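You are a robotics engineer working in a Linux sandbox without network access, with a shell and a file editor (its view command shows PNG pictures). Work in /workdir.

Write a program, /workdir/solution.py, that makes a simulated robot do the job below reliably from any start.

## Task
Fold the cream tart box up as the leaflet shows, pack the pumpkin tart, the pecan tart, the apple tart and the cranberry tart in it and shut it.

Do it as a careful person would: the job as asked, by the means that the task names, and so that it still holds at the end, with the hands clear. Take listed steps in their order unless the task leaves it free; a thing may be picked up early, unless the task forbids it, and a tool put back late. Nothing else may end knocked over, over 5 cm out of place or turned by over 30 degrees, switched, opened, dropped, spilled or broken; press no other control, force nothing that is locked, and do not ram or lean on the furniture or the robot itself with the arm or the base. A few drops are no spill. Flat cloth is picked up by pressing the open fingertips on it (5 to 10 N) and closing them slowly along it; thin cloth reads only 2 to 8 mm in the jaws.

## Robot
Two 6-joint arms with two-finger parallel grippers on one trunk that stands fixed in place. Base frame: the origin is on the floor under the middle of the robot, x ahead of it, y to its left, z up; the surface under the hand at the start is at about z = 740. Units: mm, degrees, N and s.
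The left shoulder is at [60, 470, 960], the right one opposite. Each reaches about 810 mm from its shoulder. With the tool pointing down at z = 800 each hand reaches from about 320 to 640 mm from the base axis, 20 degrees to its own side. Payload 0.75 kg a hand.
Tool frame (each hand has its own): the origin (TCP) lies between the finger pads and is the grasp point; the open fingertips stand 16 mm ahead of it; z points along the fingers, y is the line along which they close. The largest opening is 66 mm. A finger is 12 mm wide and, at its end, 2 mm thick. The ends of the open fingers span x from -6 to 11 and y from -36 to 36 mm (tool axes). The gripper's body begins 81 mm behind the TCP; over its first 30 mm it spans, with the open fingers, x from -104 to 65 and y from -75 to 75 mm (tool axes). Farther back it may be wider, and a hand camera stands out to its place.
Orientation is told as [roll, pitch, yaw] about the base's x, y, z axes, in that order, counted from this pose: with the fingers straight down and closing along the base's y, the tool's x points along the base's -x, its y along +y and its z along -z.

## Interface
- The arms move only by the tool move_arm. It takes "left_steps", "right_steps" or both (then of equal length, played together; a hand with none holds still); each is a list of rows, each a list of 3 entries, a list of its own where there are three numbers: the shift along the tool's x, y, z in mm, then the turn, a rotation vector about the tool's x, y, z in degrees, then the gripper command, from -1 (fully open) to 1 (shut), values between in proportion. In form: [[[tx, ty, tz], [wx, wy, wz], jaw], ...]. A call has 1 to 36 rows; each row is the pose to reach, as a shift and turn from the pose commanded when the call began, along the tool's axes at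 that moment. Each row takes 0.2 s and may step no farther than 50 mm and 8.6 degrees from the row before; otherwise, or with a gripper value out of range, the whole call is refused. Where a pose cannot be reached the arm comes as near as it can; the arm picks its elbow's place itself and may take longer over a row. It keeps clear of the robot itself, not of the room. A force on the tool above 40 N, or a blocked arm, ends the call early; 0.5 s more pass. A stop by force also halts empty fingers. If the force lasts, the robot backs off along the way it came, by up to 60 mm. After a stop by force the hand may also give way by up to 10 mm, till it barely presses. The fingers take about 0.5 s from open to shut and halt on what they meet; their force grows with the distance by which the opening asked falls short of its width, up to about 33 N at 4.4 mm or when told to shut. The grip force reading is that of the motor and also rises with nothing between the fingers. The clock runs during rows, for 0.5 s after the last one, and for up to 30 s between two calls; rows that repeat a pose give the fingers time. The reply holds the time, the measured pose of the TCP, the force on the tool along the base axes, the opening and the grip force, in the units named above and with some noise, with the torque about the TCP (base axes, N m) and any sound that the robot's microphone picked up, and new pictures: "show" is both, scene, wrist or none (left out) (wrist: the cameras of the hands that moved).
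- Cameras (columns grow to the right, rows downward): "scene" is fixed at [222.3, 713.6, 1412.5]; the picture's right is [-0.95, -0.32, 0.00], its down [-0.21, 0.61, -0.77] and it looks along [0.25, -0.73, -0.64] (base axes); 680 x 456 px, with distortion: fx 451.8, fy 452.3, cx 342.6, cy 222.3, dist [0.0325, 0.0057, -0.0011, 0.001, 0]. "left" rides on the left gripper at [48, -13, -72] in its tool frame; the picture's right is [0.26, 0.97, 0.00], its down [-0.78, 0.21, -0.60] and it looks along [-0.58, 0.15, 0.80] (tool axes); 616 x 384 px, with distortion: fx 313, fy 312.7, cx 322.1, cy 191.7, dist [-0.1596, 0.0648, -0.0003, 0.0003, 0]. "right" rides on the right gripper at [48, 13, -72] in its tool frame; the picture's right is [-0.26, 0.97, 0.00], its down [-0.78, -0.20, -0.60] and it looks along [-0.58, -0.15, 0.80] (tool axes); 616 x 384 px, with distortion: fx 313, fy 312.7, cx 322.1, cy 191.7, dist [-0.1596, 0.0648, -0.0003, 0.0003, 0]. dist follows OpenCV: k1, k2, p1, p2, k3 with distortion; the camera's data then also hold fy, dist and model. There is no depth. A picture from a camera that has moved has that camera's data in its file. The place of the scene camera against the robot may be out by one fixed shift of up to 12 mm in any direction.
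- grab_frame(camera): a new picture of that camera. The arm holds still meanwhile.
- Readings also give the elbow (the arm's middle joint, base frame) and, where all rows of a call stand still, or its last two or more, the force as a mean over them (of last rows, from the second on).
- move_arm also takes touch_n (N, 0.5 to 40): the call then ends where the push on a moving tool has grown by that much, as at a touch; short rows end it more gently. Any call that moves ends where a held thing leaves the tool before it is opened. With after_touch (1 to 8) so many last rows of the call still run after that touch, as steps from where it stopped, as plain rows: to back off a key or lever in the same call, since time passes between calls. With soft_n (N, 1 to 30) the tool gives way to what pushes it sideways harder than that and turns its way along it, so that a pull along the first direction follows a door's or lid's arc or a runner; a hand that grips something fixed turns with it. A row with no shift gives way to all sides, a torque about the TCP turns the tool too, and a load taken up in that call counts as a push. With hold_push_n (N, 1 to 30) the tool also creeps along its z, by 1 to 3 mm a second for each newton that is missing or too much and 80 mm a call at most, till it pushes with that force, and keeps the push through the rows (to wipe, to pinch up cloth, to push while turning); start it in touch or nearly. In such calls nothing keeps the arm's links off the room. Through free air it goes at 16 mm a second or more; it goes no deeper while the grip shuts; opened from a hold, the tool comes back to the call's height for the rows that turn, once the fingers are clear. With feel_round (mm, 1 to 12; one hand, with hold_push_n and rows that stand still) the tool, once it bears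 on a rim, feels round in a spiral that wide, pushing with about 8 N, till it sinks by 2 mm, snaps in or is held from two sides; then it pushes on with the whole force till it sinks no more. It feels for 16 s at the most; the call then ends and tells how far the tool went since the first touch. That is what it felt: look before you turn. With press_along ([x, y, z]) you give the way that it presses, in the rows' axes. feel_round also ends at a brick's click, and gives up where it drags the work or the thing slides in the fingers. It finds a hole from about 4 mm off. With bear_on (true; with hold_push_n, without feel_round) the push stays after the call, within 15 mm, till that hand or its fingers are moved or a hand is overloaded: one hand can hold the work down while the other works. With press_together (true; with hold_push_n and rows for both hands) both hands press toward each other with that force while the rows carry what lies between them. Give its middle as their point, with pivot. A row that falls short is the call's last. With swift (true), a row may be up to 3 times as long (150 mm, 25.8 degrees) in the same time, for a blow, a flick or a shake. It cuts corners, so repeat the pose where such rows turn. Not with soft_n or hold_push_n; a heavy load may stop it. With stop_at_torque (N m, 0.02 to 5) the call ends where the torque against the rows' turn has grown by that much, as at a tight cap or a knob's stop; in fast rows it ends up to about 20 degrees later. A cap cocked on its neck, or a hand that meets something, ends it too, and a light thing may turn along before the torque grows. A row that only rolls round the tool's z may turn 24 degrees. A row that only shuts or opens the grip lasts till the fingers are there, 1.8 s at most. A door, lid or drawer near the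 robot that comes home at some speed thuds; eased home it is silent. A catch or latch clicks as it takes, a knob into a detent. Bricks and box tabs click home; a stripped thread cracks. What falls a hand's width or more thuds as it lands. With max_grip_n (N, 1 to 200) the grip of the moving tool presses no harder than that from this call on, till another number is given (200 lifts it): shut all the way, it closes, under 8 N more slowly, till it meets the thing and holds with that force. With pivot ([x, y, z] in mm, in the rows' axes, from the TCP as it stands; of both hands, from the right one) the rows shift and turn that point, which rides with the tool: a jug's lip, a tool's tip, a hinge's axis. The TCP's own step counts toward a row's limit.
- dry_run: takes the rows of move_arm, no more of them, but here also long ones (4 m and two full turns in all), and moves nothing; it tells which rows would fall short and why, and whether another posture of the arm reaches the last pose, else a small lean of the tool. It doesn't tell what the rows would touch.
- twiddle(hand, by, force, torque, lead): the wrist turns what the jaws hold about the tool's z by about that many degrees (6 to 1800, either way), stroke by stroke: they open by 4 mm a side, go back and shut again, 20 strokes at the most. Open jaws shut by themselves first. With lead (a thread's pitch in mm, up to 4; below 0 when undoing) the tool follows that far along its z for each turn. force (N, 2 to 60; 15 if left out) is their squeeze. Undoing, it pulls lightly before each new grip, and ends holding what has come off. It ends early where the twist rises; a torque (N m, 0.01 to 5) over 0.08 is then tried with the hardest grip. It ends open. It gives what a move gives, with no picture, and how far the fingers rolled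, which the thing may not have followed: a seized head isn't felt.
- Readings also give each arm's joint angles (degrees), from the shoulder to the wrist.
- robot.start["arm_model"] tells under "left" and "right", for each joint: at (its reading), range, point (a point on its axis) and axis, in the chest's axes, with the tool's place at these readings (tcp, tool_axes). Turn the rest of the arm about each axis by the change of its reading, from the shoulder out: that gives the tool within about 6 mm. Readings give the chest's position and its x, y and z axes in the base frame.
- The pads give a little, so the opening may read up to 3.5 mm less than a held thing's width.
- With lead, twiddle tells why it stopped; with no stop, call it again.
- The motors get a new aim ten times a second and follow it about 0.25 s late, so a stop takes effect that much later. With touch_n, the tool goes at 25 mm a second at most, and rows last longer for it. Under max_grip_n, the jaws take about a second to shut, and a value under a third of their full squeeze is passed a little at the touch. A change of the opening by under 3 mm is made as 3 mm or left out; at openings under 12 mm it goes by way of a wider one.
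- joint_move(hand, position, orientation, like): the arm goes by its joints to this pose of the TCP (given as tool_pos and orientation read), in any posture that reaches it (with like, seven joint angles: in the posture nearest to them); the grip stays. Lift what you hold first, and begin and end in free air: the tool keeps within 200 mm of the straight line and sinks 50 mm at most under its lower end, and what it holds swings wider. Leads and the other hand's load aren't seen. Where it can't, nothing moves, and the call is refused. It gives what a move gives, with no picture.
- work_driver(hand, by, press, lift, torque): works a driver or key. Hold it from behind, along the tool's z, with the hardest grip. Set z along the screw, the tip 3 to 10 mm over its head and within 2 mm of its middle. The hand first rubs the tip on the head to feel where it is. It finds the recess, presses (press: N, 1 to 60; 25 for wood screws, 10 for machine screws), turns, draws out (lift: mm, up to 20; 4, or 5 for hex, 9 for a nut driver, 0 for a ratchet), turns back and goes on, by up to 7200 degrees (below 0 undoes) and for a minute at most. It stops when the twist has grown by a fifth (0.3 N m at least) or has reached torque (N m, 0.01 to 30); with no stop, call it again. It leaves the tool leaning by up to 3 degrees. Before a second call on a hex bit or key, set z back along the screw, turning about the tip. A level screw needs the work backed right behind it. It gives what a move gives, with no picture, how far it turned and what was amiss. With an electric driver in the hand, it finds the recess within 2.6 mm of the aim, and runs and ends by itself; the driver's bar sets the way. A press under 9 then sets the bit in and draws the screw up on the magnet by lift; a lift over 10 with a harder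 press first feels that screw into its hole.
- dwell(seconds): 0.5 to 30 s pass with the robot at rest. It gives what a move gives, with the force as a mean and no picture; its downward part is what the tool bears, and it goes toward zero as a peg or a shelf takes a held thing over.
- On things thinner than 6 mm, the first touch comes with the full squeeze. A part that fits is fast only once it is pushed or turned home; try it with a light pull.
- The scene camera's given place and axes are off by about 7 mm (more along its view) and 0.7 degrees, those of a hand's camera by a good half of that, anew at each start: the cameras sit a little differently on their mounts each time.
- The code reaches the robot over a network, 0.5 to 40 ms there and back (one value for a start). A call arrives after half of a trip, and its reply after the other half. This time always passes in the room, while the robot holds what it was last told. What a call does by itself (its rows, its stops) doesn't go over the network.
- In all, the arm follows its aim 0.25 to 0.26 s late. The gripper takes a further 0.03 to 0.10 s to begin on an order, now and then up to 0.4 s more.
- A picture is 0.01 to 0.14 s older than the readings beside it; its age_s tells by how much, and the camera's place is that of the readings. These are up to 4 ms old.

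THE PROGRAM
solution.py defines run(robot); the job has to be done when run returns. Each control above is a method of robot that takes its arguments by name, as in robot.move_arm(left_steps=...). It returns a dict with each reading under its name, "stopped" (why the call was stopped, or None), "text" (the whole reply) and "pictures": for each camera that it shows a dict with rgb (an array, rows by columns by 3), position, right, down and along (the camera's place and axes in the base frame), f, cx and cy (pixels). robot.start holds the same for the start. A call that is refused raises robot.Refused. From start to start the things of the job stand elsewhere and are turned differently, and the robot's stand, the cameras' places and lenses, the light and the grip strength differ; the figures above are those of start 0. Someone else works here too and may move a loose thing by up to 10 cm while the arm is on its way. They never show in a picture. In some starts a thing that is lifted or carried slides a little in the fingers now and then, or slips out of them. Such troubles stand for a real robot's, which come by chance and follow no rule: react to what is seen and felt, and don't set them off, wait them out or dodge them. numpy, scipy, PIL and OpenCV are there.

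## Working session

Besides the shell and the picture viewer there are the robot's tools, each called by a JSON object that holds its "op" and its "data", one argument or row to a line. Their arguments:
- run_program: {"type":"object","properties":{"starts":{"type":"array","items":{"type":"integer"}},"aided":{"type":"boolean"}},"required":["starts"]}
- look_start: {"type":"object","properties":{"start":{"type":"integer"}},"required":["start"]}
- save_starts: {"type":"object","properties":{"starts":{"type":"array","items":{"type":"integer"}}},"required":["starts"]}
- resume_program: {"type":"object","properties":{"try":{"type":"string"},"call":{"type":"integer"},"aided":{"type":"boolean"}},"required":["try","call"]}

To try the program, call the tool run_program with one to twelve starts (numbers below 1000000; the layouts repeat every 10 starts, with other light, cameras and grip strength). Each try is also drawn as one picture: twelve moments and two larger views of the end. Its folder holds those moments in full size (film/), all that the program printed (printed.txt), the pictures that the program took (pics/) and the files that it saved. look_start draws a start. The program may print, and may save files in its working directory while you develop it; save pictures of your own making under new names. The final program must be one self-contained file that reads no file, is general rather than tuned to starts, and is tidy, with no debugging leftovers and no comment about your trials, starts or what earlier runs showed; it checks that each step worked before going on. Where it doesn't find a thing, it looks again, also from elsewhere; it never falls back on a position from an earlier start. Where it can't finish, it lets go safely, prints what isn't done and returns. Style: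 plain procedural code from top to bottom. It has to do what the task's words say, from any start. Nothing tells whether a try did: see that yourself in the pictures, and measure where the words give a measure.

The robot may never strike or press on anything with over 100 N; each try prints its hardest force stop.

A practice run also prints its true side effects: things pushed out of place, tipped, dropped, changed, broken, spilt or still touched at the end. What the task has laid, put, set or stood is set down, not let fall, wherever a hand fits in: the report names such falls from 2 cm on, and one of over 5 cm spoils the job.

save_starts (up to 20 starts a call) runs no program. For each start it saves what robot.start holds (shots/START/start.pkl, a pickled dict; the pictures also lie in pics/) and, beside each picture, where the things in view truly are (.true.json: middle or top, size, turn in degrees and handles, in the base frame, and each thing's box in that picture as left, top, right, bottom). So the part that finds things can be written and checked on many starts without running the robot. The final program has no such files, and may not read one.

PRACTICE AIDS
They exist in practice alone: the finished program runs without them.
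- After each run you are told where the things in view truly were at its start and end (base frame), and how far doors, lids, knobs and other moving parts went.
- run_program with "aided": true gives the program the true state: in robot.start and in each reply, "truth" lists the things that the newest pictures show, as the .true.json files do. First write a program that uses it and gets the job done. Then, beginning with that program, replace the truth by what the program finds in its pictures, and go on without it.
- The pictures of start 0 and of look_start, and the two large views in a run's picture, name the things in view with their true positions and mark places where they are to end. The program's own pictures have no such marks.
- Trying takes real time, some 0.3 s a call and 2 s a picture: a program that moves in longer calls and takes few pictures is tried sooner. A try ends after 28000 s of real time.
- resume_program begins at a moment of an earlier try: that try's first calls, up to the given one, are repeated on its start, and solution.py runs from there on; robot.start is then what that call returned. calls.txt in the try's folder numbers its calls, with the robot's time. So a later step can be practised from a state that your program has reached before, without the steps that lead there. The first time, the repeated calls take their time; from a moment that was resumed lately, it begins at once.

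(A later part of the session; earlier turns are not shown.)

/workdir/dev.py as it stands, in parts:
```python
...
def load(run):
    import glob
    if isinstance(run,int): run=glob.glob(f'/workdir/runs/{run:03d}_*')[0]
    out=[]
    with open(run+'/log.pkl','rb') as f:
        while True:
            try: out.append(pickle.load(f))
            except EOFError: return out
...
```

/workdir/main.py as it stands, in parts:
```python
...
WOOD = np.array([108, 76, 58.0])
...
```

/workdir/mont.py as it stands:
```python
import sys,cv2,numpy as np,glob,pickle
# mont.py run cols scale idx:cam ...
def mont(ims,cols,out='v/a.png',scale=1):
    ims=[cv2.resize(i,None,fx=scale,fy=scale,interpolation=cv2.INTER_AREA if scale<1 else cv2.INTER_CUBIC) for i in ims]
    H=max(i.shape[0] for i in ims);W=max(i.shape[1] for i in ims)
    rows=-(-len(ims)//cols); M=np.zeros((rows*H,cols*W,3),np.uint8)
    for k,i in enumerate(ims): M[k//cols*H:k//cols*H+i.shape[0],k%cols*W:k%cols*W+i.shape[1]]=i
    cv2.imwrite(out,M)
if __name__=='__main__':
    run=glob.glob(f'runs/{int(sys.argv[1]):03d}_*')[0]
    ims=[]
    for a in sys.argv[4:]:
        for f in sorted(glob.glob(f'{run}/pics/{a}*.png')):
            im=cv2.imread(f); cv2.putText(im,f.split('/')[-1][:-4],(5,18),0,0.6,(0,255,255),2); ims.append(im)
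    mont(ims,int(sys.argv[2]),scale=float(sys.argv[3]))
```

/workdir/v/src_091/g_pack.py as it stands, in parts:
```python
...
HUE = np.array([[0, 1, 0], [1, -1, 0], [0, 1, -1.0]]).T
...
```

```bash
cd /workdir && python c.py runs/095_start93 202 208 2>&1 | cut -c1-330; python c.py runs/095_start82 205 209 2>&1 | cut -c1-330; cat c.py | head -20
```

```text
Traceback (most recent call last):
  File "/workdir/c.py", line 3, in <module>
    L=dev.load(glob.glob(f'runs/{sys.argv[1]}*')[0]); a,b=int(sys.argv[2]),int(sys.argv[3]); f=lambda v:' '.join('%.0f'%x for x in v)
               ~~~~~~~~~~~~~~~~~~~~~~~~~~~~~~~~~^^^
IndexError: list index out of range
Traceback (most recent call last):
  File "/workdir/c.py", line 3, in <module>
    L=dev.load(glob.glob(f'runs/{sys.argv[1]}*')[0]); a,b=int(sys.argv[2]),int(sys.argv[3]); f=lambda v:' '.join('%.0f'%x for x in v)
               ~~~~~~~~~~~~~~~~~~~~~~~~~~~~~~~~~^^^
IndexError: list index out of range
import dev,numpy as np,sys,glob
# c.py run a b : list calls
L=dev.load(glob.glob(f'runs/{sys.argv[1]}*')[0]); a,b=int(sys.argv[2]),int(sys.argv[3]); f=lambda v:' '.join('%.0f'%x for x in v)
for d in L:
    if not a<=d['n']<=b or d['call']=='mark': continue
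    r=d['r']; kw=d['kw']; h=kw.get('hand') or ('left' if 'left_steps' in kw else 'right' if 'right_steps' in kw else None)
    if h: print(d['n'],d['call'][:5],h[0],len(kw.get(h+'_steps',[])),'p',f(r[h+'_tool_pos']),'o',f(r[h+'_orientation']),'F',f(r[h+'_force']),'w %.1f'%r[h+'_opening'],r['stopped'] or '',*[l for l in r['text'].split('\n') if 'heard' in l.lower()])
    elif d['call']=='grab_frame':
        T={t['name']:t for t in r.get('truth') or []}; bx=T.get('cream tart box'); print(d['n'],'photo',kw['camera'],bx and (f(bx['centre']),bx['yaw']))
```

```bash
cd /workdir && python c.py 095_start93 202 208 2>&1 | cut -c1-330; python c.py 095_start82 205 209 2>&1 | cut -c1-330
```

```text
202 move_ r 7 p 396 -43 767 o -15 -10 18 F 4 1 12 w 49.6 
203 photo scene ('348 66 741', 20.0)
204 move_ r 11 p 401 -44 767 o -17 -9 19 F 0 -0 7 w 17.6 stopped in row 11 (right hand): the held thing left the tool; the commanded pose is now the measured one
205 move_ l 1 p 344 108 757 o 0 40 52 F 0 2 21 w 0.0 
206 photo scene ('348 72 741', 21.0)
208 photo scene ('348 72 741', 21.0)
205 move_ r 7 p 396 -39 764 o -11 -9 9 F 3 -1 13 w 49.3 
206 photo scene ('370 72 741', 12.0)
207 move_ r 11 p 396 -35 763 o -12 -9 9 F -4 -18 21 w 31.7 
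208 photo scene ('370 72 741', 12.0)
```

```bash
cd /workdir && awk '/^12 /,0' runs/091_start93/out.txt | grep -v "^  >" | cut -c1-260 | head -24; python c.py 091_start93 545 562 | cut -c1-260
```

```text
12 roll the inner wall in and lock it n 501 t 830
   hand right cost 0.0 clear 15 posture 0 n 501
Trying to roll the inner wall in and lock it: the right arm was stopped: stopped in row 3 (left hand): the force on the tool passed its limit at 40 N (the readings are from after the stop); the commanded pose is now the measured one.
Backing off: the left arm was stopped: None.
   look 3 [331.6  21.6  52. ] err [-0.1  1.  -0.7] FW 47/46 n 534
   hand right cost 4.0 clear 11 posture 0 n 534
      rolled [ 1.4 -0.   1.6] FW 57 WT 21 IW 100 LFE 99 RFE 99 n 554
      clicks 0 n 566
      rolled [-0.6 -2.   0.6] FW 41 WT 28 IW 98 LFE 103 RFE 103 n 574
      clicks 0 n 586
      rolled [-0.6 -2.   0.6] FW 60 WT 6 IW 58 n 595
      clicks 0 n 607
   look 4 [332.4  20.   52.5] err [ 0.7  0.4 -0.2] WT 65/6! IW 110/43! LS 88/88 n 626
   hand right cost 2.0 clear 18 posture 0 n 626
      rolled [0.4 1.1 1.2] FW 62 WT 11 RFE 110 RBE 80 n 645
      clicks 0 n 657
      rolled [-0.6  2.1  0.2] FW 54 WT 15 LFE 101 RFE 103 RBE 80 n 665
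      clicks 0 n 677
      rolled [-1.6  1.1 -0.8] FW 42 WT 21 IW 104 LFE 93 RFE 95 RBE 80 n 685
      clicks 0 n 697
   look failed
   look failed
GIVING UP the box is not where or as it should be
calls 744 robot s 1269.3 real s 2843 cpu 239 17:51:17
545 move_ r 7 p 406 -46 791 o 19 -20 41 F 1 1 1 w 66.0 
546 move_ r 13 p 388 -29 822 o 50 -14 32 F -0 -3 0 w 66.0 
547 move_ r 5 p 409 -45 813 o 50 -15 32 F 1 -8 2 w 56.5 
548 move_ r 7 p 414 -48 806 o 49 -15 32 F 3 -10 10 w 55.6 
549 move_ r 6 p 405 -44 798 o 31 -19 38 F 3 -8 5 w 55.4 
550 move_ r 2 p 402 -42 797 o 26 -20 38 F 0 -9 9 w 54.4 
551 move_ r 2 p 402 -39 795 o 20 -21 40 F -2 -10 15 w 47.9 
552 move_ r 3 p 402 -40 791 o 13 -22 41 F -3 -8 21 w 47.7 
553 move_ r 2 p 404 -42 787 o 6 -22 43 F -6 -11 23 w 47.2 
554 photo scene ('330 21 741', 53.0)
555 move_ r 3 p 404 -42 787 o 6 -22 43 F -7 -12 24 w 47.1 
556 move_ r 4 p 403 -42 788 o 11 -21 41 F 1 0 0 w 47.2 
557 move_ r 4 p 404 -41 791 o 17 -21 40 F -3 -2 -0 w 47.2 
558 move_ r 3 p 406 -42 792 o 22 -20 38 F -4 -3 -0 w 47.2 
559 move_ r 5 p 405 -43 788 o 14 -21 41 F 3 2 -1 w 47.1 
560 move_ r 5 p 403 -43 786 o 6 -22 43 F 0 0 1 w 47.1 
561 move_ r 5 p 404 -44 784 o -4 -23 46 F -4 -5 6 w 46.4 
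562 move_ r 5 p 405 -44 785 o 6 -22 43 F 6 6 -0 w 46.6 
```

```bash
cd /workdir && sed -n 1,135p src/d_find.py
```

```text
# ---------------------------------------------------------------- finding things on the table

CELL = 6.0
GRID = np.stack(np.meshgrid(np.arange(0, 1000, CELL), np.arange(-700, 800, CELL), indexing='ij'), -1)
BOARD_TOP = 12.0
WOOD = np.array([108, 76, 58.0])


def at_height(points, height):
    return np.concatenate([points, np.full(points.shape[:-1] + (1,), TABLE + height)], -1)


def colours(view):
    """The picture's colours as logarithms over the colour that the table has in it."""
    if not hasattr(view, 'colours'):
        camera, points = camera_pose(view, state()), at_height(GRID[45:125:2, 40:200:2].reshape(-1, 2), 0)
        logs = np.log(cv2.GaussianBlur(view.rgb, (0, 0), 0.8) + 5)
        seen = pick_pixels(logs, project(view, camera, points))[in_sight(view, camera, points)]
        table = np.log(WOOD)
        for reach in (0.5, 0.35, 0.25, 0.25):
            away = seen - table
            near = (np.abs(away[:, 1]) < reach) & (np.ptp(away, axis=1) < reach / 2)
            table = np.median(seen[near], 0) if near.sum() > 20 else table
        view.colours = (logs - table).astype(np.float32)
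    return view.colours


def not_robot(c):
    return (c[..., 0] > -0.3) | (c[..., 2] - c[..., 0] < 0.3)


def like_card(c):
    return np.clip((c[..., 2] - 0.55) / 0.2, -1, 1) * not_robot(c)


def like_board(c):
    tests = (c[..., 1] - 0.35, 2 * (c[..., 1] - c[..., 2] - 0.03), 2 * (c[..., 0] - c[..., 1] + 0.22))
    return np.clip(np.min(tests, 0) / 0.08, -1, 1) * not_robot(c)


def like_table(c):
    wood = (np.abs(c[..., 1] + 0.1) < 0.5) & (np.abs(c[..., 0] - c[..., 1]) < 0.09) & (np.abs(c[..., 2] - c[..., 1]) < 0.12)
    return np.where(wood, 1.0, -1.0) * not_robot(c)


def plan_view(views, likeness, height, behind=()):
    """What the views show at this height above the table: for each cell, from -1 (unlike) to 1 (like)."""
    points, total, count = at_height(GRID, height), 0, 0
    for view in views:
        camera = camera_pose(view, state())
        value = pick_pixels(likeness(colours(view)), project(view, camera, points)) * in_sight(view, camera, points, behind)
        total, count = total + value, count + np.abs(value)
    return (total / (count + 0.5)).astype(np.float32)


def search(views, likeness, points, weights, yaws, near=None, keep_off=()):
    """Places (x, y, yaw) where weighted points of a thing suit the views best, with their scores."""
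    level = np.round(points[:, 2] / 20).astype(int)
    layers = {k: plan_view(views, likeness, points[level == k, 2].mean()) for k in set(level)}
    scores = np.zeros((len(yaws),) + GRID.shape[:2], np.float32)
    for score, yaw in zip(scores, yaws):
        cells = np.round((points @ turn(Z, yaw).T)[:, :2] / CELL).astype(int)
        for k, layer in layers.items():
            corner = np.minimum(cells[level == k].min(0), 0)
            kernel = np.zeros(np.maximum(cells[level == k].max(0), 0) - corner + 1, np.float32)
            np.add.at(kernel, tuple((cells[level == k] - corner).T), weights[level == k] / np.abs(weights).sum())
            score += cv2.filter2D(layer, -1, kernel, anchor=(int(-corner[1]), int(-corner[0])), borderType=cv2.BORDER_CONSTANT)
    if near is not None:
        scores[:, np.linalg.norm(GRID - near[:2], axis=-1) > 180] = -1
    scores[:, distance(at_height(GRID, 0), keep_off) < 0] = -1
    found = []
    for _ in range(3):
        k, i, j = np.unravel_index(scores.argmax(), scores.shape)
        found.append((np.r_[GRID[i, j], yaws[k]], scores[k, i, j]))
        scores[max(k - 3, 0):k + 4, max(i - 4, 0):i + 5, max(j - 4, 0):j + 5] = -1
    return found


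def lattice(xs, ys, zs=(0,)):
    return np.stack(np.meshgrid(xs, ys, zs), -1).reshape(-1, 3).astype(float)


def card_points(angles, spacing):
    """Points all over the card, in the box's frame."""
    flat, points = lattice(np.arange(-126, 127, spacing), np.arange(-183, 328, spacing)), []
    for (R, t), panel in zip(folded(angles).values(), PANELS.values()):
        inward = np.cross(Z, np.roll(panel.outline, -1, 0) - panel.outline)
        points.append(t + flat[(flat @ inward.T >= (panel.outline * inward).sum(1)).all(1)] @ R.T)
    return np.vstack(points)


def search_box(views, yaws, near=None):
    card, ground = card_points(job.angles, 9), lattice(np.arange(-210, 211, 6), np.arange(-260, 400, 6))
    away = (np.linalg.norm(ground[:, None, :2] - card[:, :2], axis=-1) - 0.4 * card[:, 2]).min(1)
    ring = ground[(away > 10) & (away < 28)]
    weights = np.r_[np.full(len(card), 1 / len(card)), np.full(len(ring), -1 / len(ring))]
    return search(views, like_card, np.vstack([card, ring]), weights, yaws, near)


def search_leaflet(views):
    """The leaflet is a sheet that leans back from the middle of its lower edge."""
    def sheet(xs, ups):
        return lattice(xs, ups) @ turn(X, 63).T

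    paper = sheet(np.arange(-200, 201, 10), (8, 45, 90, 135, 180, 225))
    around = np.vstack([lattice(np.arange(-230, 231, 10), (-10, -18)), sheet((-245, -235, -225, 225, 235, 245), np.arange(0, 140, 15))])
    weights = np.r_[np.full(len(paper), 1 / len(paper)), np.full(len(around), -1 / len(around))]
    blank = [(R, middle, half + [0, 0, 5]) for R, middle, half in box_blocks()]
    return search(views, like_card, np.vstack([paper, around]), weights, np.arange(-150, 1, 5), keep_off=blank)[0]


def search_board(views, near=None):
    points = lattice(np.arange(-105, 106, 5), np.arange(-120, 121, 5), (BOARD_TOP,))
    outside = (np.abs(points[:, :2]) - [85, 100]).max(1)
    weights = 1.0 * ((outside < -2) & (outside > -18)) - 0.8 * (outside > 4)
    return search(views, like_board, points, weights, np.arange(-90, 90, 3), near)[0]


def search_table_edge(views, covered):
    """The table's near edge as the direction across it and its distance from the base."""
    wood = plan_view(views, like_table, 0, covered)
    near = np.linalg.norm(GRID - [300, 50], axis=-1) < 480
    best = (-np.inf, None, None)
    for angle in np.arange(-70, 71):
        inward = turn(Z, angle)[:, 0]
        bins = np.clip(GRID[near] @ inward[:2] / CELL, 0, 199).astype(int)
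        score = np.correlate(np.bincount(bins, wood[near], 200), np.r_[-np.ones(8), np.ones(8)], 'valid')[15:70]
        best = max(best, (score.max(), inward, (score.argmax() + 23) * CELL), key=lambda found: found[0])
    return best[1:]


# ---------------------------------------------------------------- looking
```

```bash
cd /workdir && python c.py 091_start93 510 526 | cut -c1-200; python - <<'EOF'
import dev,glob,numpy as np
L=dev.load(glob.glob('runs/091_start93*')[0])
for d in L:
    if d['call']!='mark' and 515<=d['n']<=526 and 'out of reach' in d['r'].get('text',''): print(d['n'],d['kw'],d['r']['text'][:900])
import collections
c=collections.Counter()
for run in glob.glob('runs/091*')+glob.glob('runs/090*'):
    for d in dev.load(run):
        if d['call']!='mark' and 'out of reach' in d['r'].get('text',''): c[run[5:],d['tag']]+=1
print(c)
EOF
```

```text
510 photo right ('330 19 741', 52.0)
511 move_ r 1 p 417 -51 890 o 16 3 49 F -3 -2 -1 w 66.0 
512 move_ r 8 p 417 -50 778 o 16 3 49 F 1 1 2 w 66.0 
513 move_ r 14 p 390 -29 824 o 46 4 51 F -3 -7 0 w 66.0 
514 move_ r 5 p 402 -38 821 o 47 3 50 F 6 3 -1 w 36.1 stopped in row 3 (left hand): the force on the tool passed its limit at 40 N (the readings are from after the stop); the commanded pose is now the
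515 move_ r 1 p 402 -38 820 o 47 4 50 F 2 1 0 w 23.2 
516 move_ r 2 p 402 -38 821 o 47 3 50 F 2 0 -0 w 38.2 
517 move_ r 1 p 402 -39 823 o 47 4 50 F 5 3 -4 w 38.5 
518 move_ r 3 p 413 -48 887 o 47 4 51 F 0 1 -2 w 38.2 
519 move_ l 1 p 294 49 759 o -40 0 54 F 0 -1 -1 w 0.0 
520 move_ l 1 p 293 50 761 o -40 0 54 F 0 -3 -4 w 0.0 
521 move_ l 5 p 283 58 783 o -40 0 54 F 2 -3 -3 w 0.0 
522 joint l 0 p 327 336 1021 o -4 -21 -25 F 2 -2 2 w 0.0 
523 joint r 0 p 312 -74 997 o 15 8 27 F 4 4 1 w 38.2 
524 move_ r 1 p 311 -76 996 o 15 8 27 F 4 6 1 w 66.0 
526 photo right ('329 20 741', 52.0)
521 {'left_steps': [[[-0.8338672154072376, -0.15306243648109014, -24.964023733543694], [0.17648616528405894, -0.3257200554698265, 0.09880546377736485], 1.0], [[0.5206552425743071, -13.094111670852229, -42.23874432956099], [-0.3049416631990843, 0.03062671982346832, 0.1241962594518817], 1.0], [[0.28934176940724676, -30.206043752026293, -59.5972630840805], [-0.050393214772479974, -0.30256793560815254, 0.029591931561670736], 1.0], [[1.6723048112208405, -46.524124440481515, -77.17474553788966], [-0.03502791798902177, -0.15071307164104056, -0.06360419968334421], 1.0], [[2.0394002000822824, -60.69997999796407, -94.68810722554679], [-0.2391281924468318, -0.0887031142480629, -0.04659295392091667], 1.0]]} time_s: 858.7
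left_tool_pos: [282.9, 58.5, 782.9]
left_orientation: [-40.1, 0.4, 54.1]
left_force: [1.9, -3.4, -3.3]
left_wrist_torque: [-0.02, 0.12, -0.05]
left_opening: 0.0
left_finger_force: 26.1
left_joint angles: [70.4, 29.5, 0.0, 119.1, 81.0, -21.4, 37.6]
left_elbow: [126.9, 282.0, 1192.1]
left hand out of reach, approached as far as the arm can: row 2 (row 2: the arm would meet the robot's body; short by 19.0 mm and 0.0 degrees)
right_tool_pos: [412.8, -48.1, 889.6]
right_orientation: [46.7, 3.5, 50.8]
right_force: [3.1, 1.8, -1.5]
right_wrist_torque: [0.03, 0.09, 0.01]
right_opening: 38.2
right_finger_force: 0.0
right_joint angles: [35.6, 56.4, 0.0, 43.1, 44.0, 96.6, -14.9]
right_elbow: [289.8, -305.0, 1075.9]
left joints allow a turn about the tool's z of: [100.0, 0.0]
chest position: [0.1, -0.1, 960.0]
chest axes: [[1.0, 0.0, 0.0], [0.0, 1.0, 0.0], [0.0, 0.0, 1.0]]
stops so far
Counter({('091_start93', 's12'): 1})
```

```bash
cd /workdir && sed -n 135,399p src/d_find.py
```

```text
VIEW_AXES = np.array([turn(turn(Z, heading)[:, 0], lean) @ turn(Z, roll) @ DOWN for roll in range(0, 360, 30)
                      for lean in (0, 15, 30) for heading in range(0, 360 if lean else 1, 45)])


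def viewpoints(hand, target, distances):
    """Joint angles, in free air, from which the hand's camera has the target in the open part of its picture."""
    view = job.first_views[hand]
    offsets = [view.place + d * unit(view.axes @ [0, -0.2, 1]) for d in distances]
    p = np.concatenate([target - VIEW_AXES @ offset for offset in offsets])
    q, room = inverse(hand, p, np.tile(VIEW_AXES, (len(offsets), 1, 1)))
    q = q[0][(room[0] > 12) & (p[:, 2] > TABLE + 100)]
    return q[air(hand, q, other=False) > 45]


def imagine(hand, q):
    """The view that the hand would have at these joint angles, with the other arm parked."""
    view = SimpleNamespace(**vars(job.first_views[hand]))
    view.read, view.slip = q - arm[hand].offset, np.zeros(6)
    view.balls = arm_balls(OTHER[hand], parked(OTHER[hand]), OPEN)
    return view


def information(view, x):
    edges = outline_in(view, x)
    rates = np.einsum('ni,nij->nj', edges.way, pixel_rates(view, x, edges))
    H = (rates.T * np.where(edges.crisp, 0.3, 0.03)) @ rates
    return H[:-6, :-6] - H[:-6, -6:] @ np.linalg.solve(H[-6:, -6:] + np.diag(1 / SLIP ** 2), H[-6:, :-6])


def telling_views(hands, targets, distances, spread, count):
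    """One viewpoint after another, each the one that adds most to what the earlier ones tell."""
    x, choices, random = state(), [], np.random.default_rng(job.looks)
    job.looks += 1
    for hand in hands:
        qs = np.vstack([viewpoints(hand, target, distances) for target in targets])
        choices += [(hand, q, information(imagine(hand, q), x) * np.outer(spread, spread)) for q in random.permutation(qs)[:count]]
    known = np.eye(len(x))
    while choices:
        gains = [np.linalg.slogdet(known + H)[1] - np.abs(q - joints(hand)).max() / 150 for hand, q, H in choices]
        hand, q, H = choices.pop(int(np.argmax(gains)))
        try:
            view = photo_from(hand, q)
        except (Trouble, job.robot.Refused):
            continue
        known += H
        yield view


def park(hand):
    if np.abs(joints(hand) - parked(hand)).max() > 8:
        travel(hand, parked(hand))


def photo_from(hand, q):
    park(OTHER[hand])
    travel(hand, q)
    return still_photo(hand)


def still_photo(hand):
    grip(hand, OPEN) if arm[hand].width < OPEN else None
    wait(0.5)
    return photo(hand)


def on_table(point):
    Q, t = frame(job.pose)
    return t + Q @ point


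def share(views, x, without=()):
    """Number of edge points that the views bear out, and their share of those expected."""
    found, expected = sum(agreement(view, x, without).sum(1) for view in views)
    return found, found / (expected + 1)


def line_up(view, x, spans):
    """Turn and shift the camera of one view until it agrees with the flat blank; says whether it does."""
    view.slip, tries = np.zeros(6), []
    for _, guess in slide_outline([view], x, [-3, -2, -1], spans, (0.7, 0.7, 2)):
        view.slip = np.r_[0, 0, 0, guess]
        refine([view], x, x, 0 * x, (12, 8, 5, 3), slip=[12, 12, 12, 5, 5, 5])
        tries.append((merit([view], x), view.slip))
        view.slip = np.zeros(6)
    view.slip = max(tries, key=lambda t: t[0])[1]
    found, part = share([view], x)
    return found > 40 and part > 0.6


def calibrate(blank_spread=(25, 25, 4)):
    """Fit both arms' errors and the blank's place to pictures of the flat blank."""
    prior, spread = state(), np.zeros(len(state()))
    spread[POSE] = blank_spread
    for hand in HANDS:
        prior[FIXES[hand]], spread[FIXES[hand]] = 0, [1, 0.5, 0.5, 2, 2, 3, 7, 2, 2, 3, 3, 4, 0.3, 0.3, 0.3]
    x, views = state(), []
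    for hand in HANDS:
        wanted, misses = np.zeros(len(x)), 0
        wanted[FIXES[hand]] = spread[FIXES[hand]]
        for view in telling_views([hand], [on_table([0, y, 0]) for y in (-30, 80)], (240, 320), wanted, 120):
            if line_up(view, x, (9, 9, 8)):
                views.append(view)
                x, _ = refine(views, x, prior, spread, (4, 4))
                adopt(x)
            else:
                misses += 1
            if misses > 3 or sum(v.camera == hand for v in views) == 9:
                break
        if sum(v.camera == hand for v in views) < 9:
            return None
    x, _ = refine(views, x, prior, spread, (3, 3))
    if min(share([view], x)[1] for view in views) < 0.5 or max(np.abs(view.slip / SLIP).max() for view in views) > 6:
        return None
    adopt(x)
    for hand in HANDS:
        arm[hand].offset, arm[hand].shift, arm[hand].mount = np.split(x[FIXES[hand]], [6, 9])
        arm[hand].q = joints(hand)
        arm[hand].p, arm[hand].R = measured(hand)
    return views


def overview():
    views = []
    for hand in HANDS:
        for y in (-30, 260):
            qs = viewpoints(hand, np.array([460, -MIRROR[hand] * y, TABLE]), (430,))
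            qs = qs[forward(hand, qs)[0][:, 0] < 400]
            views.append(photo_from(hand, qs[np.abs(qs - parked(hand)).sum(1).argmin()]))
    park(hand)
    return views + [photo('scene')]


def leaflet_blocks(pose):
    Q, t = frame(pose)
    return [block(Q @ turn(X, 63), t, (-215, 0, -10), (215, 300, 4)), block(Q, t, (-215, 0, 0), (215, 195, 20))]


def board_block(pose):
    return block(*frame(pose), (-87, -102, 0), (87, 102, 36))


def survey(views):
    """Find the blank, the leaflet, the board and the table's edge, and calibrate the arms."""
    for _ in range(4):
        views = views + overview()
        job.pose = search_box(views, np.arange(-180, 180, 4))[0][0]
        job.room = [PLATFORM] + leaflet_blocks(search_leaflet(views)[0])
        close = calibrate()
        if close:
            break
        views = []
    else:
        raise Trouble('the flat blank was not found')
    views = close + views
    leaflet, job.board = leaflet_blocks(search_leaflet(views)[0]), search_board(views)[0]
    job.fixed = [PLATFORM] + leaflet
    job.room = job.fixed + [board_block(job.board)]
    job.edge = search_table_edge(views, [(R, middle, half + 5) for R, middle, half in job.room[1:] + box_blocks()])


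def box_spread(ranges, moved):
    spread = np.zeros(len(state()))
    spread[POSE] = moved, moved, moved / 2
    spread[ANGLES] = [np.ptp(ranges[name]) / 3 if name in ranges else 2.5 * (job.angles[name] != 0 and name not in job.locked)
                      for name in HINGES]
    return spread


def settle_box(views, start, ranges):
    """The best fit of the box's place near this state, by the panels whose hinges are known, with its merit."""
    fits = []
    for view in views:
        view.slip = np.zeros(6)
    view = max(views, key=lambda v: outline_in(v, start, ranges).crisp.sum())
    for _, guess in [(0, np.zeros(3))] + slide_outline([view], start, [0, 1, 2], (20, 20, 9), (2, 2, 1.5), ranges):
        x = np.r_[start[POSE] + guess, start[3:]]
        x, _ = refine(views, x, x, box_spread({}, 15), (6, 4, 3), ranges)
        fits.append((merit(views, x, ranges), x))
    return max(fits, key=lambda fit: fit[0])


def place_box(views, prior, ranges, wide):
    """Fit the box's place; if wide and it is not about where it was, seek it by its colour and by its edges."""
    fits = [settle_box(views, prior, ranges)]
    if wide and share(views, fits[0][1], ranges)[1] < 0.6:
        slid = []
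        for start in prior[POSE] + lattice(np.arange(-90, 91, 45), np.arange(-90, 91, 45), np.arange(-36, 37, 18)):
            score, guess = slide_outline(views, np.r_[start, prior[3:]], [0, 1, 2], (22.5, 22.5, 9), (4.5, 4.5, 3), ranges)[0]
            slid.append((start + guess, score))
        for pose, _ in search_box(views, prior[2] + np.arange(-44, 45, 4), prior) + sorted(slid, key=lambda s: -s[1])[:4]:
            fits.append(settle_box(views, np.r_[pose, prior[3:]], ranges))
    return max(fits, key=lambda fit: fit[0])[1]


def fit_box(views, ranges, wide=False):
    """The state that suits the views, with the hinges named in ranges sought between their limits."""
    prior, spread = state(), box_spread(ranges, 15)
    beam, todo = [place_box(views, prior, ranges, wide)], [name for name in HINGES if name in ranges]
    prior[POSE] = beam[0][POSE]
    for view in views:
        view.slip = np.zeros(6)
    while todo:
        name, tries = todo.pop(0), []
        count, within = (4, np.inf) if name == 'front wall' else (2, 8)      # the front wall shows few edges of its own
        k, values = ANGLES.start + HINGES.index(name), np.arange(ranges[name][0], ranges[name][1] + 1, 3.0)
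        if name == 'wall top':
            continue
        for x in beam:
            trial = np.tile(x, (len(values), 1))
            trial[:, k] = values
            if name == 'inner wall':
                trial[:, k - 1] = np.clip(values * 0.5 + 0.5 * (prior[k - 1] - prior[k]), -10, 90)
                trial[:, k] -= trial[:, k - 1]
            score = np.array([merit(views, t, todo, 3) for t in trial])
            for _ in range(count):
                i = score.argmax()
                t, _ = refine(views, trial[i], prior, spread, (4, 3), todo)
                tries.append((merit(views, t, todo) - ((t[k] - prior[k]) / spread[k]) ** 2 / 2, t))
                score[max(i - 2, 0):i + 3] = -np.inf
        tries.sort(key=lambda found: -found[0])
        beam = [t for m, t in tries[:count] if m == tries[0][0] or (m > tries[0][0] - within and np.abs(t - tries[0][1]).max() > 4)]
    return refine(views, beam[0], prior, spread, (3, 2))


def look(ranges=None, wide=False):
    """Look at the box from as many sides as it takes to know its place and the hinges named in ranges."""
    ranges, views = ranges or {}, []
    moving = [name for name in HINGES if set(lineage(name)) & set(ranges)] or ['floor']
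    places = folded(job.angles)
    middle = np.mean([places[name][1] + places[name][0] @ PANELS[name].outline.mean(0) for name in moving], 0)
    targets = [on_table(middle * t) for t in (0.3, 0.8)]
    for view in telling_views(HANDS, targets, (330,) if wide else (250, 310), box_spread(ranges, 5), 30):
        views.append(view)
        if len(views) < 2:
            continue
        x, unsure = fit_box(views, ranges, wide)
        found, expected = sum(agreement(v, x) for v in views)
        shown = (found >= 0.45 * expected - 2).all() and unsure[ANGLES].max() < 10 and np.abs(x - state())[ANGLES].max() < 25
        part = found.sum() / (expected.sum() + 1)
        if found.sum() > 80 and part > (0.65 if len(views) < 5 else 0.52) and (shown or len(views) > 3) and unsure[:2].max() < 1:
            adopt(x)
            return views
        wide = wide or part < 0.5
        if len(views) == 5:
            break
    raise Trouble('the box is not where or as it should be')


def glance(hand, earlier=()):
    """Check from where the hand hovers that the box is still there, and correct its place a little.

    Edges in deep shade may not show, so a doubt that a proper look has just settled is not raised again.
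    """
    views, prior = [*earlier, still_photo(hand)], state()
    x, _ = refine(views, prior, prior, box_spread({}, 2), (7, 4, 3))
    found, expected = agreement(views[-1], x).sum(1)
    if found < 0.4 * expected - 8 or np.abs(x - prior)[POSE].max() > 8:
        if np.abs(job.doubted - job.pose).max() < 4:
            return list(earlier)
        job.doubted = job.pose
        raise Trouble('the box is not where it was')
    if share(views, x)[0] > 25:
        job.pose = x[POSE]
    return views
```

```bash
cd /workdir && cat t52.py t53.py; grep -n "PLATFORM" src/a_arm.py; grep -n "def table_depth" -A4 src/*.py; grep -n "def make_view" -A16 src/c_see.py
```

```text
from off import *
import sys
S=[]
for run in sorted(glob.glob('runs/089*')+glob.glob('runs/09[01]*')):
    fresh(); L=dev.load(run)
    for d in L:
        if 'job' in d: dev.restore(vars(M),d)
        if 'left_tool_pos' in d['r']: job.reply=d['r']
        if d['tag'] in ('peek',) or (d['tag']=='look' and d['n']%5): continue
        for c,p in (d['r'].get('pictures') or {}).items():
            if d['tag'].startswith('s') and d['tag'][1:].isdigit() and not 16<=int(d['tag'][1:])<=21: continue
            v=make_view(c,p); camera,points=camera_pose(v,state()),at_height(GRID[45:125:2,40:200:2].reshape(-1,2),0)
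            logs=np.log(cv2.GaussianBlur(v.rgb,(0,0),.8)+5); ok=in_sight(v,camera,points)
            S.append(dict(run=run[5:],n=d['n'],tag=d['tag'],cam=c,seen=pick_pixels(logs,project(v,camera,points))[ok].astype(np.float32),depth=table_depth(points)[ok],pts=points[ok]))
pickle.dump(S,open('v/tables.pkl','wb')); print(len(S))
from off import *
np.set_printoptions(precision=2,suppress=True,linewidth=200)
S=pickle.load(open('v/tables.pkl','rb'))
def old(s):
    seen=s['seen']; table=np.log(WOOD)
    for reach in (0.5,0.35,0.25,0.25):
        away=seen-table; near=(np.abs(away[:,1])<reach)&(np.ptp(away,axis=1)<reach/2)
        table=np.median(seen[near],0) if near.sum()>20 else table
    return table
E=np.array([old(s)@HUE for s in S]); print('wood',np.log(WOOD)@HUE)
for q in (0,1,5,25,50,75,95,99,100): print(q,np.percentile(E,q,axis=0))
for s,e in zip(S,E):
    if e[1]<.27 or e[0]>4.65 or e[0]<3.8: print(s['run'],s['n'],s['tag'],s['cam'],e,len(s['seen']),(s['depth']>10).sum())
85:PLATFORM = block(np.eye(3), np.zeros(3), (-300, -900, 795), (190, 900, 832))
src/c_see.py:133:def table_depth(points):
src/c_see.py-134-    return points @ job.edge[0] - job.edge[1]
src/c_see.py-135-
src/c_see.py-136-
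src/c_see.py-137-def outline_in(view, x, without=()):
10:def make_view(camera, picture):
11-    """A picture with what is needed to compare it with the model. The jaws are open in all of them."""
12-    U, _, V = np.linalg.svd(np.column_stack([picture['right'], picture['down'], picture['along']]))
13-    view = SimpleNamespace(camera=camera, lens=picture, rgb=picture['rgb'].astype(np.float32), slip=np.zeros(6),
14-                           place=np.array(picture['position'], float), axes=U @ V)
15-    view.tone = cv2.GaussianBlur(view.rgb[..., 1], (0, 0), 0.7)
16-    fingers = np.zeros(view.tone.shape, np.uint8)
17-    for outline in FINGER_OUTLINES.get(camera, ()):
18-        cv2.fillPoly(fingers, [np.array(outline)], 1)
19-    view.free = cv2.dilate(fingers, np.ones((17, 17))) == 0
20-    slope = np.dstack(np.gradient(cv2.GaussianBlur(np.log(view.tone + 10), (0, 0), 2))[::-1]) * view.free[..., None]
21-    view.slope = slope / np.maximum(np.linalg.norm(slope, axis=2, keepdims=True), 0.06)
22-    balls = [arm_balls(hand, joints(hand), opening(hand)) for hand in HANDS if hand != camera]
23-    view.balls = [np.concatenate(part) for part in zip(*balls)]
24-    if camera in HANDS:
25-        view.read = read_joints(camera)
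26-        p, R = forward(camera, view.read)
```

```bash
cd /workdir && sed -n 1,110p src/g_pack.py
```

```text
# ---------------------------------------------------------------- the tarts

# Colours over that of the table, as logarithms: green, red less green, green less blue.
FILLINGS = {'pumpkin': (0.35, 0.28, 0.56), 'pecan': (-0.08, 0.19, 0.15), 'apple': (0.87, -0.16, 0.35), 'cranberry': (-0.55, 0.65, -0.22)}
CRUST = np.array([0.55, -0.02, 0.3])
HUE = np.array([[0, 1, 0], [1, -1, 0], [0, 1, -1.0]]).T
HUE_SPREAD = np.array([0.45, 0.07, 0.13])
RING = turn(Z, np.arange(0, 360, 10))[:, :, 0]
HALF_TART, FILLING_TOP = 10.0, 18.5
SLOTS = np.array([(x, y, 2 * CARD + HALF_TART) for y in (32, -29) for x in (31, -31)])
TART_LEANS = (0, 10, -10, 20, -20, 28, -28, 35, -35, 42, -42)


def like_colour(c, colour):
    spread = HUE_SPREAD + 0.25 * np.maximum(np.abs(colour) - 0.2, 0) * [0, 1, 1]
    return np.exp(-(((c @ HUE - colour) / spread) ** 2).sum(-1) / 2)


def like_filling(c, kind):
    """The fillings are glossy, so some white light may be added to their colours."""
    light = (WOOD * np.exp(FILLINGS[kind] @ np.linalg.inv(HUE)) / 255) ** 2.2
    return np.max([like_colour(c, np.log(255 * (light + sheen) ** (1 / 2.2) / WOOD) @ HUE) for sheen in (0, 0.015, 0.04)], 0)


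def in_frame(pose, points):
    Q, t = frame(pose)
    return (points - t) @ Q


def support(place):
    """Height over the table of what lies under this place."""
    if (np.abs(in_frame(job.pose, at_height(place, 0))[:2]) < 80).all():
        return 2 * CARD
    return BOARD_TOP * (np.abs(in_frame(job.board, at_height(place, 0))[:2]) < [90, 105]).all()


def centre_tart(views, kind, place):
    """The middle of a tart near this place, by the round edge of its filling, and how well its colours fit."""
    height, walls = support(place), box_blocks()
    across = (CRUST - FILLINGS[kind]) / HUE_SPREAD ** 2
    across /= across @ (CRUST - FILLINGS[kind])

    def rings(view, places, radii):
        points = at_height(places, height + FILLING_TOP)[..., None, None, :] + np.array(radii)[:, None, None] * RING
        return pick_pixels(colours(view), project(view, camera_pose(view, state()), points))

    def shown(view):
        return in_sight(view, camera_pose(view, state()), at_height(place, height + FILLING_TOP) + 24 * RING, walls)

    for spacing in (2, 0.7, 0.25):
        places, score = place + lattice(np.arange(-5, 6), np.arange(-5, 6))[:, :2] * spacing, np.zeros(121)
        for view in views:
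            crust = np.clip((rings(view, places, (17, 18.5, 21.5, 23)) @ HUE - FILLINGS[kind]) @ across, 0, 1)
            score += ([-1, -1, 1, 1] @ crust) @ shown(view)
        place = places[score.argmax()]
    seen = np.array([shown(view) for view in views])
    fits = np.array([[like_filling(rings(view, place, (9, 12, 15)), kind).mean(0),
                      like_colour(rings(view, place, (22, 23.5)), CRUST).max(0)] for view in views])
    fit = (fits * seen[:, None]).sum((0, 2)).min() / max(seen.sum(), 1)
    return at_height(place, height + HALF_TART), fit * (seen.any(0).mean() > 0.6)


def find_tart(views, kind):
    disc = lattice(np.arange(-33, 34, 3), np.arange(-33, 34, 3))
    radius, found = np.hypot(*disc[:, :2].T), []
    weights = 3.0 * ((radius > 6) & (radius < 18)) - ((radius > 24) & (radius < 33))
    for height in (FILLING_TOP + BOARD_TOP, FILLING_TOP + CARD):
        for pose, _ in search(views, lambda c: (2 * like_filling(c, kind) - 0.8) * not_robot(c), disc + height * Z, weights, [0]):
            found.append(centre_tart(views, kind, pose[:2]))
    return max(found, key=lambda f: f[1])


def rim_shows(view, middle):
    """Whether a tart's rim runs all round this place; from close by, the hand's shadow spoils the colours."""
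    points = middle + (FILLING_TOP - HALF_TART) * Z + np.arange(17, 27.1, 0.7)[:, None, None] * RING
    across = pick_pixels(colours(view), project(view, camera_pose(view, state()), points))
    return np.percentile(np.abs(across[2:] - across[:-2]).max((0, 2)), 12) > 0.2


def view_from_above(hand, target, distances, turned):
    """A photo as steeply down on the target as the arm manages, from the side given by turned where there is a choice."""
    qs = viewpoints(hand, target, distances)
    if not len(qs):
        raise Trouble(f'the {hand} arm finds no place to look from')
    p, R = forward(hand, qs)
    sight = unit(p + R @ job.first_views[hand].place - target)
    return photo_from(hand, qs[(sight @ unit(Z + 0.3 * turn(Z, turned) @ X) - np.abs(qs - joints(hand)).max(1) / 1500).argmax()])


def nearest_hand(point):
    return min(HANDS, key=lambda hand: np.linalg.norm(point - SHOULDER[hand]))


def look_for_tarts(kinds):
    """Find the board and these tarts, looking first where each was last seen and then farther around."""
    views = []
    for kind in kinds:
        board = at_height(job.board[:2], 22)
        last = job.tarts.get(kind, board)
        looks = [(last, 260), (board, 340), (on_table(0 * Z), 300), (last, 400)]
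        middle, fit = find_tart(views, kind) if views else (None, 0)
        while fit < 0.4:
            if not looks:
                raise Trouble(f'the {kind} tart is not to be seen')
            target, far = looks.pop(0)
            for _ in range(2):
                views.append(view_from_above(nearest_hand(target), target, (far, far + 40), 180 + 100 * len(views)))
            board, fit = search_board(views, job.board)
```

```bash
cd /workdir && cat > t56.py <<'EOF'
from off import *
import collections
np.set_printoptions(precision=2,suppress=True,linewidth=200)
S=pickle.load(open('v/tables.pkl','rb'))
def mode(seen,table,reaches):
    for reach in reaches:
        away=seen-table; near=(np.abs(away[:,1])<reach)&(np.ptp(away,axis=1)<reach/2)
        table=np.median(seen[near],0) if near.sum()>20 else table
    return table
G=collections.defaultdict(list)
for s in S: G[s['run'],s['cam']].append(s)
dev_old,dev_new=[],[]
for k,ss in G.items():
    if k[1]=='scene': continue
    E=np.array([mode(s['seen'],np.log(WOOD),(.5,.35,.25,.25)) for s in ss])
    ref=np.median(E[:11],0)
    N=np.array([mode(s['seen'],ref,(.2,.2)) for s in ss])
    o,n=(E-ref)@HUE,(N-ref)@HUE; dev_old.append(o); dev_new.append(n)
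    if k[0][:3]=='091' : print(k,len(ss),ref@HUE,'old',o.min(0),o.max(0),'new',n.min(0),n.max(0))
for D in (dev_old,dev_new): print(np.percentile(np.vstack(D),[0,1,10,50,90,99,100],axis=0).T)
EOF
python t56.py; sed -n 110,230p src/g_pack.py
```

```text
('091_start60', 'right') 39 [4.27 0.36 0.28] old [-0.15 -0.1  -0.08] [0.29 0.04 0.03] new [-0.15 -0.03 -0.04] [0.11 0.04 0.04]
('091_start60', 'left') 25 [4.22 0.26 0.2 ] old [-0.14 -0.08 -0.03] [0.36 0.   0.18] new [-0.13 -0.06 -0.05] [0.11 0.01 0.02]
('091_start63', 'right') 39 [4.22 0.38 0.29] old [-0.16 -0.08 -0.08] [0.16 0.02 0.03] new [-0.15 -0.03 -0.02] [0.16 0.02 0.03]
('091_start63', 'left') 25 [4.14 0.37 0.31] old [-0.15 -0.1  -0.11] [0.3  0.07 0.03] new [-0.11 -0.03 -0.07] [0.27 0.05 0.03]
('091_start81', 'right') 42 [4.3  0.41 0.28] old [-0.28 -0.09 -0.13] [0.31 0.03 0.03] new [-0.22 -0.06 -0.04] [0.17 0.04 0.03]
('091_start81', 'left') 22 [4.21 0.36 0.25] old [-0.09 -0.14 -0.06] [0.3  0.02 0.03] new [-0.09 -0.05 -0.05] [0.19 0.02 0.03]
('091_start82', 'right') 16 [4.27 0.33 0.26] old [-0.14 -0.02 -0.04] [0.16 0.03 0.02] new [-0.14 -0.02 -0.03] [0.16 0.03 0.02]
('091_start82', 'left') 15 [4.04 0.35 0.3 ] old [-0.12 -0.12 -0.14] [0.14 0.   0.01] new [-0.16 -0.04 -0.06] [0.06 0.01 0.01]
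('091_start84', 'right') 22 [4.41 0.37 0.29] old [-0.14 -0.04 -0.06] [0.12 0.03 0.03] new [-0.13 -0.02 -0.01] [0.13 0.03 0.03]
('091_start84', 'left') 14 [4.32 0.33 0.27] old [-0.06 -0.03 -0.06] [0.17 0.02 0.01] new [-0.06 -0.03 -0.05] [0.17 0.02 0.02]
('091_start85', 'right') 37 [4.39 0.34 0.26] old [-0.35 -0.16 -0.05] [0.3  0.04 0.04] new [-0.16 -0.05 -0.02] [0.19 0.03 0.05]
('091_start85', 'left') 29 [4.49 0.31 0.23] old [-0.25 -0.09 -0.08] [0.22 0.04 0.05] new [-0.23 -0.06 -0.05] [0.16 0.04 0.05]
('091_start86', 'right') 18 [4.11 0.39 0.33] old [-0.29 -0.17 -0.09] [0.62 0.03 0.  ] new [-0.1  -0.03 -0.07] [0.15 0.03 0.  ]
('091_start86', 'left') 14 [4.25 0.38 0.27] old [-0.19 -0.08 -0.08] [0.14 0.03 0.03] new [-0.13 -0.03 -0.04] [0.11 0.03 0.03]
('091_start87', 'right') 22 [4.19 0.36 0.23] old [-0.17 -0.03 -0.02] [0.1  0.02 0.03] new [-0.14 -0.03 -0.02] [0.1  0.01 0.03]
('091_start87', 'left') 17 [4.01 0.39 0.23] old [-0.06 -0.22 -0.08] [0.75 0.02 0.05] new [-0.06 -0.03 -0.01] [0.22 0.02 0.05]
('091_start88', 'right') 24 [4.21 0.31 0.27] old [-0.2  -0.05 -0.06] [0.14 0.04 0.04] new [-0.13 -0.04 -0.06] [0.12 0.02 0.01]
('091_start88', 'left') 20 [4.3  0.37 0.27] old [-0.06 -0.12 -0.13] [0.33 0.03 0.02] new [-0.18 -0.04 -0.03] [0.13 0.02 0.08]
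('091_start89', 'right') 39 [4.3  0.52 0.36] old [-0.08 -0.2  -0.1 ] [0.44 0.02 0.01] new [-0.16 -0.05 -0.03] [0.2  0.02 0.02]
('091_start89', 'left') 21 [4.38 0.35 0.29] old [-0.22 -0.11 -0.11] [0.31 0.05 0.02] new [-0.19 -0.01 -0.05] [0.19 0.04 0.02]
('091_start90', 'right') 22 [4.33 0.33 0.27] old [-0.17 -0.02 -0.02] [0.06 0.03 0.03] new [-0.15 -0.02 -0.02] [0.07 0.03 0.03]
('091_start90', 'left') 16 [4.2  0.38 0.3 ] old [-0.14 -0.11 -0.13] [0.22 0.02 0.01] new [-0.14 -0.02 -0.04] [0.21 0.03 0.01]
('091_start93', 'right') 19 [4.23 0.33 0.27] old [-0.07 -0.07 -0.08] [0.11 0.03 0.02] new [-0.07 -0.02 -0.01] [0.11 0.03 0.02]
('091_start93', 'left') 14 [4.23 0.33 0.29] old [-0.14 -0.05 -0.11] [0.11 0.04 0.  ] new [-0.14 -0.03 -0.08] [0.11 0.04 0.01]
[[-0.36 -0.22 -0.1   0.    0.14  0.42  0.77]
 [-0.26 -0.16 -0.05  0.    0.03  0.08  0.09]
 [-0.15 -0.1  -0.04 -0.    0.03  0.08  0.18]]
[[-0.25 -0.18 -0.09  0.    0.1   0.19  0.27]
 [-0.08 -0.05 -0.02  0.    0.03  0.06  0.08]
 [-0.08 -0.06 -0.03  0.    0.02  0.07  0.09]]
            board, fit = search_board(views, job.board)
            if fit > 0.35:
                job.board = board
            middle, fit = find_tart(views, kind)
        job.tarts[kind] = middle
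    furnish()


def tart_blocks(middles):
    return [block(turn(Z, a), middle, (-24, -11, -HALF_TART), (24, 11, HALF_TART)) for middle in middles for a in (0, 45, 90, 135)]


def is_packed(kind):
    return (np.abs(in_frame(job.pose, job.tarts[kind])[:2] - [0, 1.5]) < [45, 40]).all()


def furnish():
    """Bring the list of things that the arms keep clear of up to date."""
    loose = [middle for middle in job.tarts.values() if support(middle[:2]) == 0]
    job.room = job.fixed + [board_block(job.board)] + [block(np.eye(3), middle, (-27, -27, -10), (27, 27, 14)) for middle in loose]
    job.packed = [block(np.eye(3), job.tarts[kind], (-27, -27, -10), (27, 27, 12)) for kind in job.tarts if is_packed(kind)]


def grasp_choices(box, middle, leans, width):
    """Ways to bring the fingers down on both sides of a tart."""
    choices = []
    for lean, heading in itertools.product(leans, range(0, 360, 10)):
        R = turn(Z, heading) @ turn(Y, -lean) @ DOWN
        way = [spot(middle + (1 + up) * Z - R @ [2.5, 0, 11], R, width, box) for up in (75, 27, 0)]
        choices.append(option(abs(lean) / 7, way, lean=lean, heading=heading))
    return choices


def takes(kind, box):
    """The ways in which a hand can take this tart, in the box's frame, best first and with their scores."""
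    middles = {name: in_frame(job.pose, middle) for name, middle in job.tarts.items()}
    choices = grasp_choices(box, middles.pop(kind), TART_LEANS, OPEN)
    choices = [c for c in choices if clearance(c, tart_blocks(middles.values())) > 0]
    found = []
    for hand in HANDS if choices else ():
        room, posture = reach_room(hand, choices, job.pose[None], job.fixed)
        found += [(min(2 * r, c.clear) - c.cost, hand, c, k) for c, r, k in zip(choices, room[0], posture[0]) if r > 0]
    if not found:
        raise Trouble(f'no hand reaches the {kind} tart')
    return sorted(found, key=lambda f: -f[0])


def allot_slots():
    """The tarts that are farthest away need the most lean, so they get the slots that are farthest from the arm."""
    shoulder = SHOULDER[nearest_hand(at_height(job.board[:2], 0))]
    job.slots = dict(zip(sorted(FILLINGS, key=lambda kind: -np.linalg.norm(job.tarts[kind] - shoulder)), SLOTS))


def plan_put(angles, kind, _):
    _, hand, take, _ = takes(kind, SimpleNamespace(blocks={}))[0]
    earlier = [job.slots[name] for name in itertools.takewhile(kind.__ne__, FILLINGS)]
    return task(grasp_choices(shape(angles), job.slots[kind], {take.lean, -take.lean}, 58), hands=(hand,), things=tart_blocks(earlier))


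def carry_way(hand, take, put, posture, others):
    """The way from the tart's place to its slot, no higher than need be, or None if the arm cannot follow it."""
    (p0, R0, _, _, box, _), p1 = take.way[-1], put.way[-1][0]
    blocks, way = [*box.blocks.values(), *tart_blocks(others)], []
    turned, count = (put.heading - take.heading + 180) % 360 - 180, int(np.linalg.norm(p1 - p0) / 20) + 3
    for t in np.linspace(0, 1, count):
        p, R = (p0 + t * (p1 - p0)) * [1, 1, 0], turn(Z, t * turned) @ R0
        points = np.vstack([HAND_POINTS @ R.T, finger_points(50)[::2] @ R.T, R @ [2.5, 0, 11] + 30 * RING - (HALF_TART + 1) * Z])
        height = next((z for z in range(44, 200, 4) if distance(points + p + z * Z, blocks).min() > 9), 200)
        way.append([p + height * Z, R, 0, NO_FORCE])
    heights = np.pad([p[2] for p, *_ in way], 1, 'edge')
    for k, point in enumerate(way):
        point[0][2] = heights[k:k + 3].max()
    q, room = inverse(hand, *(np.array(part) for part in list(zip(*placed(way + [put.way[-1]])))[:2]))
    return way if room[posture].min() > 2 and np.abs(np.diff(q[posture], axis=0)).max() < 30 else None


def plan_carry(kind):
    """How to take a tart and where and how to put it: the hand keeps its lean, so that the tart stays level."""
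    others = [in_frame(job.pose, middle) for name, middle in job.tarts.items() if name != kind]
    free = [slot for slot in SLOTS if all(np.linalg.norm((slot - other)[:2]) > 53 for other in others)]
    options, pairs = takes(kind, shape(job.angles)), []
    for slot in free:
        for hand in {hand for _, hand, *_ in options}:
            leans = {take.lean for _, by, take, _ in options if by == hand}
            puts = [c for c in grasp_choices(shape(job.angles), slot, leans, 58) if clearance(c, tart_blocks(others)) > 0]
            rooms = reach_room(hand, puts, job.pose[None], job.room)[0][0] if puts else []
            pairs += [(min(room, put.clear) + score - 20 * (slot != job.slots[kind]).any() - abs((put.heading - take.heading + 180) % 360 - 180) / 25, hand, take, put, posture)
                      for put, room in zip(puts, rooms) if room > 0 for score, by, take, posture in options if by == hand and take.lean == put.lean]
    for _, hand, take, put, posture in sorted(pairs, key=lambda pair: -pair[0])[:40]:
        way = carry_way(hand, take, put, posture, others)
        if way:
            return SimpleNamespace(hand=hand, posture=posture, take=take.way, way=way, put=put.way)
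    raise Trouble(f'no way into the box for the {kind} tart')


def pack(kind):
    """Carry one tart from where it stands to a free slot."""
    plan = plan_carry(kind)
    hand = plan.hand
    park(OTHER[hand])
    hover(hand, plan.take, plan.posture)
    go(hand, plan.take[:2], step=20)
    if not rim_shows(still_photo(hand), job.tarts[kind]) and np.abs(job.doubted - job.tarts[kind]).max() > 3:
        job.doubted = job.tarts[kind]
        raise Trouble(f'the {kind} tart is not where it was')
    go(hand, plan.take[1:], step=8, rest=1)
    grip(hand, 0, rest=1, max_grip_n=4)
    try:
        held = opening(hand)
        if not 38 < held < 58:
            raise Trouble(f'the fingers missed the {kind} tart')
        for way, step in ((plan.way[:1], 12), (plan.way[1:], 25), ([(plan.put[-1][0] + 8 * Z, plan.put[-1][1], 0, NO_FORCE)], 10)):
            go(hand, way, step=step)
            if opening(hand) < held - 8:
                job.tarts[kind] = arm[hand].p
                raise Trouble(f'the {kind} tart slipped out of the fingers')
        shift(hand, -8.5 * Z, step=4, rest=1)
        job.tarts[kind] = at_height((arm[hand].p + arm[hand].R @ [2.5, 0, 11])[:2], SLOTS[0, 2])
    finally:
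        grip(hand, 58, rest=2, max_grip_n=200)
    go(hand, plan.put[-2::-1], step=12)
```

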